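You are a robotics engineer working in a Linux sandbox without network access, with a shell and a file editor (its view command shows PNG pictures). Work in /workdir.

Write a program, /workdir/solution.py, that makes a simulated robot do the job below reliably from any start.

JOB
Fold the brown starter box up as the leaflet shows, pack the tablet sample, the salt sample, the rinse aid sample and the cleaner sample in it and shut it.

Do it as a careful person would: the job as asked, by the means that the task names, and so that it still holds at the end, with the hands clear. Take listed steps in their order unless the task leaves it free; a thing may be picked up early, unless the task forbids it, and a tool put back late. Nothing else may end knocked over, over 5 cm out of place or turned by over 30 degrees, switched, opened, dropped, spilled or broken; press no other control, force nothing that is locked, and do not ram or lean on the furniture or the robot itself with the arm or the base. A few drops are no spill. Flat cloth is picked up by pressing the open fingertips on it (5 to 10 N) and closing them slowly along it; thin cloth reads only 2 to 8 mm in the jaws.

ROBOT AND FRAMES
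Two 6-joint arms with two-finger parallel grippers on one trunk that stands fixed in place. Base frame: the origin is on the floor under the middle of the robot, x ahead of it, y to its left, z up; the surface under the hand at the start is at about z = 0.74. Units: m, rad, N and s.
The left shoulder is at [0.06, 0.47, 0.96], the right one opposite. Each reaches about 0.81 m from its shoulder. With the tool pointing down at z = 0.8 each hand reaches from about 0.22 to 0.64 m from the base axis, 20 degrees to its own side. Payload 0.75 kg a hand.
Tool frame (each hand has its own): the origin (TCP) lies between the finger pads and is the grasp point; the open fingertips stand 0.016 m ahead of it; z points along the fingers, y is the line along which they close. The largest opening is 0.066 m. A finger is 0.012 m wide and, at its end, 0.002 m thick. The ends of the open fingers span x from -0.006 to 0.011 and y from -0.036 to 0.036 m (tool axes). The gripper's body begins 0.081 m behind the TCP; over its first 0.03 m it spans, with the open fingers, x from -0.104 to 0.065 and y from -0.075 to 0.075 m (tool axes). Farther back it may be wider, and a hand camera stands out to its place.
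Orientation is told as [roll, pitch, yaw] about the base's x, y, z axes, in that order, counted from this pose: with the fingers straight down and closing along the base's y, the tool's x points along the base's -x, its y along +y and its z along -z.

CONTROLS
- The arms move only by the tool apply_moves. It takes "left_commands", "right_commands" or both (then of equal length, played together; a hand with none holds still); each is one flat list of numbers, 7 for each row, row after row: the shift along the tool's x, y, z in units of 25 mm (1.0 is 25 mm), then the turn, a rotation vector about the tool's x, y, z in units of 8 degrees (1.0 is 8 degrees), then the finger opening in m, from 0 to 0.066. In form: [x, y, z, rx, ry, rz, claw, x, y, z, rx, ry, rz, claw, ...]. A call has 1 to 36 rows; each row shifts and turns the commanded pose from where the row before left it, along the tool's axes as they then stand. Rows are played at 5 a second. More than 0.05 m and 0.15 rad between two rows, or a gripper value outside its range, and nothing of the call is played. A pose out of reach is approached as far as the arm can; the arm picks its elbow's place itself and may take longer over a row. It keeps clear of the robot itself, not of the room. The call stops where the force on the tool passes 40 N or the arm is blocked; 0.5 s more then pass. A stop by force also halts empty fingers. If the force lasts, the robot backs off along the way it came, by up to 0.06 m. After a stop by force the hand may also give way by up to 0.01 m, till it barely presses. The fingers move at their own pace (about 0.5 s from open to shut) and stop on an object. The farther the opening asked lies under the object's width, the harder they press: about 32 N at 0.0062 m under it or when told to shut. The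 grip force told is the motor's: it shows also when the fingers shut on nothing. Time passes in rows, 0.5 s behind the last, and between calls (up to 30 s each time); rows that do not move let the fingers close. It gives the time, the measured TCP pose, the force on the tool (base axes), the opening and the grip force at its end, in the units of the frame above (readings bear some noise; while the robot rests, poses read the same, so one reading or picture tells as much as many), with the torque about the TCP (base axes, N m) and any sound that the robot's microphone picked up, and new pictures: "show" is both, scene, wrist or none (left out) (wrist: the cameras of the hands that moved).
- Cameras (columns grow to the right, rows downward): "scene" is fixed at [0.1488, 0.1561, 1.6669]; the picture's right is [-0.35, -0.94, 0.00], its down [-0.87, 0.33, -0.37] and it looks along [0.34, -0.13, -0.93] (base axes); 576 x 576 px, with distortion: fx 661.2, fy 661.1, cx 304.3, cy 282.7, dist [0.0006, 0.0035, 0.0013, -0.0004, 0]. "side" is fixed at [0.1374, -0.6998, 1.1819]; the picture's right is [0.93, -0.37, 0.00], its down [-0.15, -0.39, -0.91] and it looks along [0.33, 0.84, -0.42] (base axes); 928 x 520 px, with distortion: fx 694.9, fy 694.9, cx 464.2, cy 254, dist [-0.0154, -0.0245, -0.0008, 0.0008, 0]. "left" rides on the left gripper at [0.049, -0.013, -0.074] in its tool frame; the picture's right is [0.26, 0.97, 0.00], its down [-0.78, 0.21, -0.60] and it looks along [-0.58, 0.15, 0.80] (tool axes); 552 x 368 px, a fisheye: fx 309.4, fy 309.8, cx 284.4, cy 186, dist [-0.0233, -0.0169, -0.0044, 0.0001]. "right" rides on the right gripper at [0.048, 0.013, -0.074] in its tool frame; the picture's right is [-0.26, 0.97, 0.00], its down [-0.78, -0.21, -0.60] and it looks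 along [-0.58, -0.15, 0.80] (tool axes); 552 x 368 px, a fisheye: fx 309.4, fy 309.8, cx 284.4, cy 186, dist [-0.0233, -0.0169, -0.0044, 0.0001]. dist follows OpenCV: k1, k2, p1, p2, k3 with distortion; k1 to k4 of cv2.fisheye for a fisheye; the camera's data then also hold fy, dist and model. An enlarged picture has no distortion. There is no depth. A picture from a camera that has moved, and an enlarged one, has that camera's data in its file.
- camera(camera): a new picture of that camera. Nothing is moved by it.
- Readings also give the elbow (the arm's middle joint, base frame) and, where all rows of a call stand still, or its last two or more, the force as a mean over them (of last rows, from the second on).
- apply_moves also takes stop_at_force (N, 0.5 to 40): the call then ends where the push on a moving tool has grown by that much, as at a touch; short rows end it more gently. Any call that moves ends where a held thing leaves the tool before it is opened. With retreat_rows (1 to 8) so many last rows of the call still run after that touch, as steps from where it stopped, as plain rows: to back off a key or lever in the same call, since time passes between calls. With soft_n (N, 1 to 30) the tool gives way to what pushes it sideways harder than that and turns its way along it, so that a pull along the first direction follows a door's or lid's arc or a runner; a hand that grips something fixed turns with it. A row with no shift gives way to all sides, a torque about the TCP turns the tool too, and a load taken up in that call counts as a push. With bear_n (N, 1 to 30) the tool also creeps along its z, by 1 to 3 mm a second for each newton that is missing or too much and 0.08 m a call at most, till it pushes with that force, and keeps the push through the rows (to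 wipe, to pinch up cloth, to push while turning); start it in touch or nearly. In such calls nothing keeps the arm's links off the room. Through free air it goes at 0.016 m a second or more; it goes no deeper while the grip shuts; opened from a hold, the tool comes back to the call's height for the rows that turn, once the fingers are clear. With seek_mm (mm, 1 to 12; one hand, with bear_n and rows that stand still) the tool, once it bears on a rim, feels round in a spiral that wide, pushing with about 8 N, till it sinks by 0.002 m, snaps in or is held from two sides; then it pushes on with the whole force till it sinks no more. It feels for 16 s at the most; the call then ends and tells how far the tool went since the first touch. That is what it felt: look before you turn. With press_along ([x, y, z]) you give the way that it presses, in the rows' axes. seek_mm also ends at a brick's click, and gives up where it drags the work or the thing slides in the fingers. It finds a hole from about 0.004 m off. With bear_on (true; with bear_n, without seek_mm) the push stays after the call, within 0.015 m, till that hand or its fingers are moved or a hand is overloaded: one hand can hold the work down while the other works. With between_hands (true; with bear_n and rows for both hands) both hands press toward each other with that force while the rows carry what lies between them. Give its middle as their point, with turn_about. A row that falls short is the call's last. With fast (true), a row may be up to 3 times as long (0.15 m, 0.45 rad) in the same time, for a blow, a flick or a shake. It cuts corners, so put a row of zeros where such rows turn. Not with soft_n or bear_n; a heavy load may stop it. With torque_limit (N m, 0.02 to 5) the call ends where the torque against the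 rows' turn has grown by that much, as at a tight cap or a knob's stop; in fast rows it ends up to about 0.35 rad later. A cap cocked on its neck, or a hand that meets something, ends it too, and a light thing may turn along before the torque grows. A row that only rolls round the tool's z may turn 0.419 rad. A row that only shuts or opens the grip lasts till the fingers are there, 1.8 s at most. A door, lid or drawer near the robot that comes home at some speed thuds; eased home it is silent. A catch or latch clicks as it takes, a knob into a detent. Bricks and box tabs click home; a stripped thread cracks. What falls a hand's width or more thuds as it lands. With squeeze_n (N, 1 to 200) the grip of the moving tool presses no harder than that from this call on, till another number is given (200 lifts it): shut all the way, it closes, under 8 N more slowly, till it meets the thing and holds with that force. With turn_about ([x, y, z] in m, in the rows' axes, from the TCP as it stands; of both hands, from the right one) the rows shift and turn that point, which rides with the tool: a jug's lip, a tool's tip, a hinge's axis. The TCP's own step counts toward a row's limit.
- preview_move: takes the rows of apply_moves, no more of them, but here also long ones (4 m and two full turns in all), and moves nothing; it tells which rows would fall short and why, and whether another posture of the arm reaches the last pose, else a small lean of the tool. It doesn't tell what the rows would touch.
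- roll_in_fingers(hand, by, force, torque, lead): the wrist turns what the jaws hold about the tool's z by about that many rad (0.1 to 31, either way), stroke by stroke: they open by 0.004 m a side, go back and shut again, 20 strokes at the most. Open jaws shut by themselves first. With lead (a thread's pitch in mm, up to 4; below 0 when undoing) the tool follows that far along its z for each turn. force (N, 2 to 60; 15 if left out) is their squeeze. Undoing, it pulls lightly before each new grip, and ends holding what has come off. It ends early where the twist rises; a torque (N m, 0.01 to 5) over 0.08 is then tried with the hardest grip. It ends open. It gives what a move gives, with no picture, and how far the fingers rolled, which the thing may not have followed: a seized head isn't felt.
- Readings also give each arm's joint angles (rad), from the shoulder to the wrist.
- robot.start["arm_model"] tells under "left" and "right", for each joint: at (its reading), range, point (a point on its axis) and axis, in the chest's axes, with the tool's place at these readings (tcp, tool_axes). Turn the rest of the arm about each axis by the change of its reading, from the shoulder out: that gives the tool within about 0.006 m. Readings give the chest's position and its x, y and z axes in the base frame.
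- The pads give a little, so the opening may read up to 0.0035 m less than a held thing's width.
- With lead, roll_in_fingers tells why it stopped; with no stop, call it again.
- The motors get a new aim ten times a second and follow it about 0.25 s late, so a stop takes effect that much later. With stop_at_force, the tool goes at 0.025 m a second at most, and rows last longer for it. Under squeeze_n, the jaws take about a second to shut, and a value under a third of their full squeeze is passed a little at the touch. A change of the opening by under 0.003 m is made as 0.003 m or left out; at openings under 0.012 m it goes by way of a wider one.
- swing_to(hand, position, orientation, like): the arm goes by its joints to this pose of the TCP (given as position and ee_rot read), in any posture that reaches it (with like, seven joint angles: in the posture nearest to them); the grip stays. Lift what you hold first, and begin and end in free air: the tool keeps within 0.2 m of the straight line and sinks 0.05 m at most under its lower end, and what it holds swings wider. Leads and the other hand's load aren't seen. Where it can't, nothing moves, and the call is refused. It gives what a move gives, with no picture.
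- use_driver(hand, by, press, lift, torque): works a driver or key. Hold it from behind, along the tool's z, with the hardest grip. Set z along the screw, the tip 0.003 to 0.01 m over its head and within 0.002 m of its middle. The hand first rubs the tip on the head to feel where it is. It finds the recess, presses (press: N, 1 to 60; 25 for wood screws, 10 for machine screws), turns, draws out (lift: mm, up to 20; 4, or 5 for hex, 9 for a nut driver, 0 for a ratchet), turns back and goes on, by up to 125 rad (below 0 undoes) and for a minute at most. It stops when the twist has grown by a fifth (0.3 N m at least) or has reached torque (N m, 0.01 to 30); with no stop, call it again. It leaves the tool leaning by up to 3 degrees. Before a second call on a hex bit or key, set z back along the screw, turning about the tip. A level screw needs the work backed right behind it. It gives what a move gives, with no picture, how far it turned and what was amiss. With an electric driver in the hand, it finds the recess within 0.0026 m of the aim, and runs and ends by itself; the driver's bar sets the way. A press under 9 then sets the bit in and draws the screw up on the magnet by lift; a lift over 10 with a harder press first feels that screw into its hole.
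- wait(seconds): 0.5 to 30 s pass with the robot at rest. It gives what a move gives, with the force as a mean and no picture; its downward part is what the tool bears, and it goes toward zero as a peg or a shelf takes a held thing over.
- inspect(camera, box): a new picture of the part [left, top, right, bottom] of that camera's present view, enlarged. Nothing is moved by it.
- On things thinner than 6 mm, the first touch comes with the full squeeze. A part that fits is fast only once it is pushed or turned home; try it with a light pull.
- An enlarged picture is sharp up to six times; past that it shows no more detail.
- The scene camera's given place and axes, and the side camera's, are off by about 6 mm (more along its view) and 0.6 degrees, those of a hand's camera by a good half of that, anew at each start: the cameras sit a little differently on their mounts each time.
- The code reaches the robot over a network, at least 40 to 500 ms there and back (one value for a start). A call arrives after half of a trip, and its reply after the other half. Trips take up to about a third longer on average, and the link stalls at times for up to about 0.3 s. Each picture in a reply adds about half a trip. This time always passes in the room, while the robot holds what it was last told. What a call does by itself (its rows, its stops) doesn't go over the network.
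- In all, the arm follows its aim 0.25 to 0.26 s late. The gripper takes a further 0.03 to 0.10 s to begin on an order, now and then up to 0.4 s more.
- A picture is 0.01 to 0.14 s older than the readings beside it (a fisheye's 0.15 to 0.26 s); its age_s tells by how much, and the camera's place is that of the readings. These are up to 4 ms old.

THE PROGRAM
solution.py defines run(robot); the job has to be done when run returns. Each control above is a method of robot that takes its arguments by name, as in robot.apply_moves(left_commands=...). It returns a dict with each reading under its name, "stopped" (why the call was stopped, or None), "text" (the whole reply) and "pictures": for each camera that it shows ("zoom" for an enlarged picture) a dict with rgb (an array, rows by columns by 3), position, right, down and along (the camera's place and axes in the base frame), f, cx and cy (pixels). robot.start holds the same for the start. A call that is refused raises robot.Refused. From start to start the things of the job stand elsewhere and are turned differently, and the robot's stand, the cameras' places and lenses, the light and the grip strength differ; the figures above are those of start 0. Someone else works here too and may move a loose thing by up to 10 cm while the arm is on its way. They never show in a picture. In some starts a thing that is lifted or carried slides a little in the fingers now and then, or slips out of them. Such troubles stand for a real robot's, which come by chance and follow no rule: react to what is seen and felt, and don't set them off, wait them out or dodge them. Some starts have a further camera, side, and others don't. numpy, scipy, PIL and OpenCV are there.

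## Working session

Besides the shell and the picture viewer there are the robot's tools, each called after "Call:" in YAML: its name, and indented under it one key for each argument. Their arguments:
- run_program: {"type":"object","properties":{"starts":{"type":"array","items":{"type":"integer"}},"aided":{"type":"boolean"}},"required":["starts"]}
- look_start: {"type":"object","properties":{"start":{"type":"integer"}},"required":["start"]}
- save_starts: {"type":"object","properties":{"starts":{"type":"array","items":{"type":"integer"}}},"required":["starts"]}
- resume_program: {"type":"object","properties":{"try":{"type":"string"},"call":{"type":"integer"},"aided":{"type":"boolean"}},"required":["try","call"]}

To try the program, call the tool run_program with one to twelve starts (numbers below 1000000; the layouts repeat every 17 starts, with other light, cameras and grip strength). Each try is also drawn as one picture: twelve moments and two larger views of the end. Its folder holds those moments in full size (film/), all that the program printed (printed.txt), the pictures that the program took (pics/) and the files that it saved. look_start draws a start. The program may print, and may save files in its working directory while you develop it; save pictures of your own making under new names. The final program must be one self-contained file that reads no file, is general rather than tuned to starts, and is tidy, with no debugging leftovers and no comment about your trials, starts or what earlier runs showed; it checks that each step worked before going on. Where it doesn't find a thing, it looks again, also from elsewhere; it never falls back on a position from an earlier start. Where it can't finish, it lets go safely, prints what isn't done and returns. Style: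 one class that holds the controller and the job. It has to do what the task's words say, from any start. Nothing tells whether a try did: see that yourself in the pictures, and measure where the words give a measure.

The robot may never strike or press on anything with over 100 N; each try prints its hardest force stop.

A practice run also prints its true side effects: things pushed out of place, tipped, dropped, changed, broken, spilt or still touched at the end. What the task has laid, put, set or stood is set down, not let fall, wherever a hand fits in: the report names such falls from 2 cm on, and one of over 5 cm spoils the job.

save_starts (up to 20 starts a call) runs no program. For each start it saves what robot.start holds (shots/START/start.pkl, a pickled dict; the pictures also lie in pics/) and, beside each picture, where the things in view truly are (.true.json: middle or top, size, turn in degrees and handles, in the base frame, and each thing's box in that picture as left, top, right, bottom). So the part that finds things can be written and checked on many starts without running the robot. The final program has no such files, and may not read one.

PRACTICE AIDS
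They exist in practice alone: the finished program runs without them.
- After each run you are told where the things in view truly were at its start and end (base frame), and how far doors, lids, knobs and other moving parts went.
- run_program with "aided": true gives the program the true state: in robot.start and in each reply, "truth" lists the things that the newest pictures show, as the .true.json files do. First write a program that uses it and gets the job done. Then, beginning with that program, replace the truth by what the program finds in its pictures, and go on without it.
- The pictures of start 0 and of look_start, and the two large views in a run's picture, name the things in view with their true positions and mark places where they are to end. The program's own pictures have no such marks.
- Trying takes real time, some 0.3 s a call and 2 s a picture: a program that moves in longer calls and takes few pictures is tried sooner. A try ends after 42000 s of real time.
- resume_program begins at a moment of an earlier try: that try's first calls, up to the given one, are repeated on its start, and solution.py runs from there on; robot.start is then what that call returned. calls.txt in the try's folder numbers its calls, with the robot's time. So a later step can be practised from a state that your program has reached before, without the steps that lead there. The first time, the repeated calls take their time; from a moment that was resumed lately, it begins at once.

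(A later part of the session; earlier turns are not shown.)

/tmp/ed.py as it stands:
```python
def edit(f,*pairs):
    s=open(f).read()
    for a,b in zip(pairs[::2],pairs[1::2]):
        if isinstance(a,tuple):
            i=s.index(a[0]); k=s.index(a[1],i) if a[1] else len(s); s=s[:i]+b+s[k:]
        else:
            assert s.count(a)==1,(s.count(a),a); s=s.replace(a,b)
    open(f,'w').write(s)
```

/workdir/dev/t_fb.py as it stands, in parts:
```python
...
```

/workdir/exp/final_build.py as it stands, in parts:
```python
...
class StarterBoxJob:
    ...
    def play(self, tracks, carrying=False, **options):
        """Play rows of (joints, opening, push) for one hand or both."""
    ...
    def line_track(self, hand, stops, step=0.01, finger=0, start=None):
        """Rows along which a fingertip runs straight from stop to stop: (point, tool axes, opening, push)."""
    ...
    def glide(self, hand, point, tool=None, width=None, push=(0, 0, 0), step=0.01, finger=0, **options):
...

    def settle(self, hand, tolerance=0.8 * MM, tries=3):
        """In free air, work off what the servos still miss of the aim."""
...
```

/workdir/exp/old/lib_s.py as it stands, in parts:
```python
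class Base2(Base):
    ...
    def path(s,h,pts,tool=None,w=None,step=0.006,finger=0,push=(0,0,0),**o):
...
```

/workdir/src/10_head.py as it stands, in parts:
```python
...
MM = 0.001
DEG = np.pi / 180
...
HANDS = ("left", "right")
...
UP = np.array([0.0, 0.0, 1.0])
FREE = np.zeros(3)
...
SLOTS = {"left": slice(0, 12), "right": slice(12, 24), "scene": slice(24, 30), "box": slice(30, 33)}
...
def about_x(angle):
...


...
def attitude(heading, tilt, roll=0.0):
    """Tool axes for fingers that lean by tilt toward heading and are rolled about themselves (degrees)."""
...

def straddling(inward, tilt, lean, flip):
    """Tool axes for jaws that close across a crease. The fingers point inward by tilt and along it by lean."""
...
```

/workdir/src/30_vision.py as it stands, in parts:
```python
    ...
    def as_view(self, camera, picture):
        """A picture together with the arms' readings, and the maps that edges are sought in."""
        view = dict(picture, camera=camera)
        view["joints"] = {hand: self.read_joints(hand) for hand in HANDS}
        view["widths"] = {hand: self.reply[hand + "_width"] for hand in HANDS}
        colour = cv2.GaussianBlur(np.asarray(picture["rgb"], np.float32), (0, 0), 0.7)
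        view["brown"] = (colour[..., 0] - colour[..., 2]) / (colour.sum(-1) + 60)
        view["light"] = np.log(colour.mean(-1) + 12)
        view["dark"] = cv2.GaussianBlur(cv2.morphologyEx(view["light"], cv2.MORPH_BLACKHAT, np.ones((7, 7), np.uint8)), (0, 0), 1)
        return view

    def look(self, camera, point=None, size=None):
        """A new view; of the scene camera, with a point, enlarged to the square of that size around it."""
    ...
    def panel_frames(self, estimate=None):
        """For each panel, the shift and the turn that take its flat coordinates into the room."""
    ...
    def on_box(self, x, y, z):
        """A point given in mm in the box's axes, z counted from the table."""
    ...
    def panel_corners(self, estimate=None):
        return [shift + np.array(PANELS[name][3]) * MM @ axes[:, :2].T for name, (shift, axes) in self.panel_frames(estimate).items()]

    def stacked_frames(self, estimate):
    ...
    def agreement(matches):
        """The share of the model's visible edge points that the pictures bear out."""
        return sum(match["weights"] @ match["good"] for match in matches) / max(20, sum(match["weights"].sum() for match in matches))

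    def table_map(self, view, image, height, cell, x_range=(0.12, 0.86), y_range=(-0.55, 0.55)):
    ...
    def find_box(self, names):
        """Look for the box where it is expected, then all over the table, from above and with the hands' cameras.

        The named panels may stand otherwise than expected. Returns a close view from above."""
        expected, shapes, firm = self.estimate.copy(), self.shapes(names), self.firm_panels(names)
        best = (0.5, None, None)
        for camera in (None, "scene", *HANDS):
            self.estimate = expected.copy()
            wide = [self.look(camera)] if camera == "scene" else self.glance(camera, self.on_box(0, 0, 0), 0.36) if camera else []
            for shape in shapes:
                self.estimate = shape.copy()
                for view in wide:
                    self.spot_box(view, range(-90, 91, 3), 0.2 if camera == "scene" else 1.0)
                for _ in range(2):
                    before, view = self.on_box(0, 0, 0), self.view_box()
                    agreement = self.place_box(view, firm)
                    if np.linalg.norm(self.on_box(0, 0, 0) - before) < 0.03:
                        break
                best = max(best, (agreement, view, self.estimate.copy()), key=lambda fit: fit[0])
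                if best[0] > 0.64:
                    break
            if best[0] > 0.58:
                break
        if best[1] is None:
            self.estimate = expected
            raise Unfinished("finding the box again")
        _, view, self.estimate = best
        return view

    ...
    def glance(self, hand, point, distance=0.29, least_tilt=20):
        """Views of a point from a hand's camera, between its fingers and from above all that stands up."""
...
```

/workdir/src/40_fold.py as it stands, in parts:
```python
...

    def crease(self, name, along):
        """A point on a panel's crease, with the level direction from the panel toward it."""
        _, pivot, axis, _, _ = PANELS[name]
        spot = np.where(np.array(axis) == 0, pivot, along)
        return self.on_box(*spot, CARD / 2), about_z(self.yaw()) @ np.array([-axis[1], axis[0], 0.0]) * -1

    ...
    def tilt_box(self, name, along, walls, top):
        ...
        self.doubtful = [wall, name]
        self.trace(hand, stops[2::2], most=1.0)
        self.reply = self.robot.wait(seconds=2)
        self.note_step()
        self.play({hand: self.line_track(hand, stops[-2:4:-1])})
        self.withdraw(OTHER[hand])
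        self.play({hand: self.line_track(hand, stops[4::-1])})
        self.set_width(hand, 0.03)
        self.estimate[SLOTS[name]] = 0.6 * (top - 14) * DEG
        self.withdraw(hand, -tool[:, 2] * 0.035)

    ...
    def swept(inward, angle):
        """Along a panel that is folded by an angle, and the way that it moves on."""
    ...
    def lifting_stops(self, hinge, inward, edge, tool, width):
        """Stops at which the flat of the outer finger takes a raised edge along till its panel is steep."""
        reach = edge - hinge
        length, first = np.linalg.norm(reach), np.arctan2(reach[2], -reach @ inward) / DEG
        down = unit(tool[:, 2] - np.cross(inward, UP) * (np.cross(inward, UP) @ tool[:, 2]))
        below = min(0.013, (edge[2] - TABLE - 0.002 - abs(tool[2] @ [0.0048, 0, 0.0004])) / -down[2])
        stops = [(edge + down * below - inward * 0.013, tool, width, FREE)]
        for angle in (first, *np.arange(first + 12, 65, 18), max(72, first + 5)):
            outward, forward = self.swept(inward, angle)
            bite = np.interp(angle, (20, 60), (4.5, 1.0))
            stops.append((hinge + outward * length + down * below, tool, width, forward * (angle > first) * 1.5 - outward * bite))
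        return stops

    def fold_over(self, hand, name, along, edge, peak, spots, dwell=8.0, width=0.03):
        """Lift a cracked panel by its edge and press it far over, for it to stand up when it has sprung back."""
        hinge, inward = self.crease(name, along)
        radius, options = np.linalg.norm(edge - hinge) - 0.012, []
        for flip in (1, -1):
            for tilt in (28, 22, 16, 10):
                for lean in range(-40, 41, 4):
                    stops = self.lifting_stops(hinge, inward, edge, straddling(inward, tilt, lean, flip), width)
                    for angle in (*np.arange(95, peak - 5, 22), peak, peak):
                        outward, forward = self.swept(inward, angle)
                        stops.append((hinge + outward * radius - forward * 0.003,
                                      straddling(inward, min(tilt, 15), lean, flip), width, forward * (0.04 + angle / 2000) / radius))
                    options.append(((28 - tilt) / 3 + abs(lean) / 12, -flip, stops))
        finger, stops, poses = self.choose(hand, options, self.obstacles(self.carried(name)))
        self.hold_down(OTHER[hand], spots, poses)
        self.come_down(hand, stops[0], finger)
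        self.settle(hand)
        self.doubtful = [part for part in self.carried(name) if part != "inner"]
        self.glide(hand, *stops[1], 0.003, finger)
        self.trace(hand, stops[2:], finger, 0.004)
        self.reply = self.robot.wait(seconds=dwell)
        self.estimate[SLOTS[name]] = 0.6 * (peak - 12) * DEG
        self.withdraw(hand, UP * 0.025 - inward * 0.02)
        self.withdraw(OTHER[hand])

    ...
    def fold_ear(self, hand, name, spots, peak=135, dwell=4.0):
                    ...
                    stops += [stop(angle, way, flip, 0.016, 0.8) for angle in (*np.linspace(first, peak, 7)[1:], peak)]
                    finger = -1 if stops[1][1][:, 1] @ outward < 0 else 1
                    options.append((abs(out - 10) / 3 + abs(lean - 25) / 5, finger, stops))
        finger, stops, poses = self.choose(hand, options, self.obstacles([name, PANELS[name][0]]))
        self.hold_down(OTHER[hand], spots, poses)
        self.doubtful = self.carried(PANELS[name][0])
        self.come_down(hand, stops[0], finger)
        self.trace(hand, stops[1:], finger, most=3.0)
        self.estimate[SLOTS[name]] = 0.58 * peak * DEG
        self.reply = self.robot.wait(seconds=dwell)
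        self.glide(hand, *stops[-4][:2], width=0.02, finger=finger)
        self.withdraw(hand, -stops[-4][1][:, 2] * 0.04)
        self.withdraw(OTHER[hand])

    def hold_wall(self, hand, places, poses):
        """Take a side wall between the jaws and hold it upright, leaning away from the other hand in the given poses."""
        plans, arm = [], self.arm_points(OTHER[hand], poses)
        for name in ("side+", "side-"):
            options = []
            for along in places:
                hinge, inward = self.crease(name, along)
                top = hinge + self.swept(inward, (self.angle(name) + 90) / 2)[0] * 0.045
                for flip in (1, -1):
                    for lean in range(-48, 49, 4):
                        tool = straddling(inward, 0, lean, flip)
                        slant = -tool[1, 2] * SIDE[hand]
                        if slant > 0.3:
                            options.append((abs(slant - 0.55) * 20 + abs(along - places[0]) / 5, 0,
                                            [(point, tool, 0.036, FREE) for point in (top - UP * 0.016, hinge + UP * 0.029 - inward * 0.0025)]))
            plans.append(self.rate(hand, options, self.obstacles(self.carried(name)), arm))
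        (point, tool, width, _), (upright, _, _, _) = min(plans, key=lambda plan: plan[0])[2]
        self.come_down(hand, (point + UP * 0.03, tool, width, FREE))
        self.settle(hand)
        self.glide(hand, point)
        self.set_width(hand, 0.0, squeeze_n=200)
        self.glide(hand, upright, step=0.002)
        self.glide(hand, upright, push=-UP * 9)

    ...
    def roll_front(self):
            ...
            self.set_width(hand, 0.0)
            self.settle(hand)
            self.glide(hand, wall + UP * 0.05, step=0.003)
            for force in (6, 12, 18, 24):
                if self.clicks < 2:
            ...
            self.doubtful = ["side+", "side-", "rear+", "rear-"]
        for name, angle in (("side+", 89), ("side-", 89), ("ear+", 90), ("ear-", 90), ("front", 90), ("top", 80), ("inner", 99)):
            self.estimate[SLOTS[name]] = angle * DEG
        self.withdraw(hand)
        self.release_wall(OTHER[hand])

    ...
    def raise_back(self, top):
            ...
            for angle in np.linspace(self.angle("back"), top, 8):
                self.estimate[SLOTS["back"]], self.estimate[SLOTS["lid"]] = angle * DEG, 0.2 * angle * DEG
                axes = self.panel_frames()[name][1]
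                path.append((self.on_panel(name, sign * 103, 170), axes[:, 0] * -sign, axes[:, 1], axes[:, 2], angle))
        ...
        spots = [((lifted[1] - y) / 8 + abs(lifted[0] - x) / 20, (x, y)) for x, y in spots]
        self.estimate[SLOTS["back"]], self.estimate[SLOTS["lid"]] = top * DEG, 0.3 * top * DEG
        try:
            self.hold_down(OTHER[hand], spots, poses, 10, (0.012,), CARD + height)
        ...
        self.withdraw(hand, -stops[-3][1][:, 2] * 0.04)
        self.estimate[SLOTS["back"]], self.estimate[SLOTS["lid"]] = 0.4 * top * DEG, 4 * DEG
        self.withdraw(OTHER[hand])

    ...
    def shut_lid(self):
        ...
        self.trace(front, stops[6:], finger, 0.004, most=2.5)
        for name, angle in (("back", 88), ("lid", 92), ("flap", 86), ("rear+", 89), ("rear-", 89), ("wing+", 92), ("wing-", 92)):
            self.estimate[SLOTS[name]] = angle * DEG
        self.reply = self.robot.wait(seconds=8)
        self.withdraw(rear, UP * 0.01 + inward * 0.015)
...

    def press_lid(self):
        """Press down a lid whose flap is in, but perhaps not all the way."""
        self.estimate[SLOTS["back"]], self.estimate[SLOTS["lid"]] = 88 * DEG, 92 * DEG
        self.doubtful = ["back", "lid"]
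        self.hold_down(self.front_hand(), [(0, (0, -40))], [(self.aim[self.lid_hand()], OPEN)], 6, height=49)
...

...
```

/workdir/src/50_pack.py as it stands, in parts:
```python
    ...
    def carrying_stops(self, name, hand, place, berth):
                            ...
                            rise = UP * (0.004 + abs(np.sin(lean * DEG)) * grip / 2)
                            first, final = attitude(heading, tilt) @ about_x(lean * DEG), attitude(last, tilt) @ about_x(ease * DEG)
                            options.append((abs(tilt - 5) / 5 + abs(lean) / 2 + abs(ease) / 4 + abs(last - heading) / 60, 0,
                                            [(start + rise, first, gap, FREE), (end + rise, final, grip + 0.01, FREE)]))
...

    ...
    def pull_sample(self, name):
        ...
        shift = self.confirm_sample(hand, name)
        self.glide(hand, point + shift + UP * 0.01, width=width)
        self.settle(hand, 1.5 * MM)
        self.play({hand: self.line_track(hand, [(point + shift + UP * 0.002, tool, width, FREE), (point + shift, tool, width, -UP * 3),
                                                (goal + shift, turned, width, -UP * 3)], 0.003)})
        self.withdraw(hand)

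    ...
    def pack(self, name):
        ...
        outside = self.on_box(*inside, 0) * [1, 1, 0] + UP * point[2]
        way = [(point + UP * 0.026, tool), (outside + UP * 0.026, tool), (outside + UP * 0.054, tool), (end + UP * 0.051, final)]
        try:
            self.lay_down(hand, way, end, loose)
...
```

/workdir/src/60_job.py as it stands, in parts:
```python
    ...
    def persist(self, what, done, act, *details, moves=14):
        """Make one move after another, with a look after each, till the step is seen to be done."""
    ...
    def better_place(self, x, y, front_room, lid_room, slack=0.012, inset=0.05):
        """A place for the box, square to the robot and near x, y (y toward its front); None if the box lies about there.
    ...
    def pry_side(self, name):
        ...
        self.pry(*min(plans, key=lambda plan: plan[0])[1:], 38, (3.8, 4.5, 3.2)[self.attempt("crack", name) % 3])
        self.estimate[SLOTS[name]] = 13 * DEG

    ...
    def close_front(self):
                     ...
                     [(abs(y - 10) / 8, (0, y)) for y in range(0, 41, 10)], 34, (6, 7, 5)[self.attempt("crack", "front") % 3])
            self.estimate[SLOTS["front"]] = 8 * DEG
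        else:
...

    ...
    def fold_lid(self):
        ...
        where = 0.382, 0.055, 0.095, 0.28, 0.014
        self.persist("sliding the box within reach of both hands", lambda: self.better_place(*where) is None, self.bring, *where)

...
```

```bash
cd /workdir && export OMP_NUM_THREADS=1 OPENBLAS_NUM_THREADS=1 && python3 - <<'E'
import sys; sys.path.insert(0,'dev')
from ed import edit
edit('src/30_vision.py',
'''        view["dark"] = cv2.GaussianBlur(cv2.morphologyEx(view["light"], cv2.MORPH_BLACKHAT, np.ones((7, 7), np.uint8)), (0, 0), 1)
''','''        lines = cv2.morphologyEx(view["light"], cv2.MORPH_BLACKHAT, np.ones((7, 7), np.uint8))
        view["dark"] = cv2.GaussianBlur(lines, (0, 0), 1)
''',
'''axes[:, :2].T for name, (shift, axes) in self.panel_frames(estimate).items()]''','''axes[:, :2].T
                for name, (shift, axes) in self.panel_frames(estimate).items()]''',
'''        return sum(match["weights"] @ match["good"] for match in matches) / max(20, sum(match["weights"].sum() for match in matches))
''','''        total = sum(match["weights"].sum() for match in matches)
        return sum(match["weights"] @ match["good"] for match in matches) / max(20, total)
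''',
'''            wide = [self.look(camera)] if camera == "scene" else self.glance(camera, self.on_box(0, 0, 0), 0.36) if camera else []
''','''            if camera in HANDS:
                wide = self.glance(camera, self.on_box(0, 0, 0), 0.36)
            else:
                wide = [self.look(camera)] if camera else []
''')
edit('src/40_fold.py',
'''            stops.append((hinge + outward * length + down * below, tool, width, forward * (angle > first) * 1.5 - outward * bite))
''','''            push = forward * (angle > first) * 1.5 - outward * bite
            stops.append((hinge + outward * length + down * below, tool, width, push))
''',
'''                        stops.append((hinge + outward * radius - forward * 0.003,
                                      straddling(inward, min(tilt, 15), lean, flip), width, forward * (0.04 + angle / 2000) / radius))
''','''                        stops.append((hinge + outward * radius - forward * 0.003, straddling(inward, min(tilt, 15), lean, flip),
                                      width, forward * (0.04 + angle / 2000) / radius))
''',
'''                top = hinge + self.swept(inward, (self.angle(name) + 90) / 2)[0] * 0.045
''','''                top = hinge + self.swept(inward, (self.angle(name) + 90) / 2)[0] * 0.045
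                points = top - UP * 0.016, hinge + UP * 0.029 - inward * 0.0025
''',
'''for point in (top - UP * 0.016, hinge + UP * 0.029 - inward * 0.0025)]))''','''for point in points]))''',
'''        for name, angle in (("side+", 89), ("side-", 89), ("ear+", 90), ("ear-", 90), ("front", 90), ("top", 80), ("inner", 99)):
            self.estimate[SLOTS[name]] = angle * DEG
''','''        self.expect({"side+": 89, "side-": 89, "ear+": 90, "ear-": 90, "front": 90, "top": 80, "inner": 99})
''',
'''        for name, angle in (("back", 88), ("lid", 92), ("flap", 86), ("rear+", 89), ("rear-", 89), ("wing+", 92), ("wing-", 92)):
            self.estimate[SLOTS[name]] = angle * DEG
''','''        self.expect({"back": 88, "lid": 92, "flap": 86, "rear+": 89, "rear-": 89, "wing+": 92, "wing-": 92})
''',
'''        self.estimate[SLOTS["back"]], self.estimate[SLOTS["lid"]] = 88 * DEG, 92 * DEG
''','''        self.expect({"back": 88, "lid": 92})
''',
'''        self.estimate[SLOTS["back"]], self.estimate[SLOTS["lid"]] = 0.4 * top * DEG, 4 * DEG
''','''        self.expect({"back": 0.4 * top, "lid": 4})
''',
'''        self.estimate[SLOTS["back"]], self.estimate[SLOTS["lid"]] = top * DEG, 0.3 * top * DEG
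''','''        self.expect({"back": top, "lid": 0.3 * top})
''',
'''                self.estimate[SLOTS["back"]], self.estimate[SLOTS["lid"]] = angle * DEG, 0.2 * angle * DEG
''','''                self.expect({"back": angle, "lid": 0.2 * angle})
''',
'''self.estimate[SLOTS[name]] = 0.6 * (top - 14) * DEG''','''self.expect({name: 0.6 * (top - 14)})''',
'''self.estimate[SLOTS[name]] = 0.6 * (peak - 12) * DEG''','''self.expect({name: 0.6 * (peak - 12)})''',
'''self.estimate[SLOTS[name]] = 0.58 * peak * DEG''','''self.expect({name: 0.58 * peak})''',
'''    def crease(self, name, along):''','''    def expect(self, angles):
        """Set some panels of the model to the angles (degrees) that a move should leave; the next look corrects them."""
        for name, angle in angles.items():
            self.estimate[SLOTS[name]] = angle * DEG

    def crease(self, name, along):''')
edit('src/50_pack.py',
'''                            first, final = attitude(heading, tilt) @ about_x(lean * DEG), attitude(last, tilt) @ about_x(ease * DEG)
''','''                            first = attitude(heading, tilt) @ about_x(lean * DEG)
                            final = attitude(last, tilt) @ about_x(ease * DEG)
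''',
'''        self.glide(hand, point + shift + UP * 0.01, width=width)
        self.settle(hand, 1.5 * MM)
        self.play({hand: self.line_track(hand, [(point + shift + UP * 0.002, tool, width, FREE), (point + shift, tool, width, -UP * 3),
                                                (goal + shift, turned, width, -UP * 3)], 0.003)})
''','''        point, goal = point + shift, goal + shift
        self.glide(hand, point + UP * 0.01, width=width)
        self.settle(hand, 1.5 * MM)
        self.play({hand: self.line_track(hand, [(point + UP * 0.002, tool, width, FREE), (point, tool, width, -UP * 3),
                                                (goal, turned, width, -UP * 3)], 0.003)})
''',
'''(outside + UP * 0.054, tool), (end + UP * 0.051, final)]''','''(outside + UP * 0.054, tool),
               (end + UP * 0.051, final)]''')
edit('src/60_job.py',
'''        self.persist("sliding the box within reach of both hands", lambda: self.better_place(*where) is None, self.bring, *where)''',
'''        self.persist("sliding the box within reach", lambda: self.better_place(*where) is None, self.bring, *where)''',
'self.estimate[SLOTS[name]] = 13 * DEG','self.expect({name: 13})',
'self.estimate[SLOTS["front"]] = 8 * DEG','self.expect({"front": 8})')
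E
awk 'length>128{print FILENAME":"FNR": "length}' src/*; grep -n "def expect\|\.expect\b" dev/devlib.py exp/lib_*.py; python3 dev/mk.py exp/all.py && python3 dev/t_fb.py 2>&1 | tail -3
```

```text
(no output)
```

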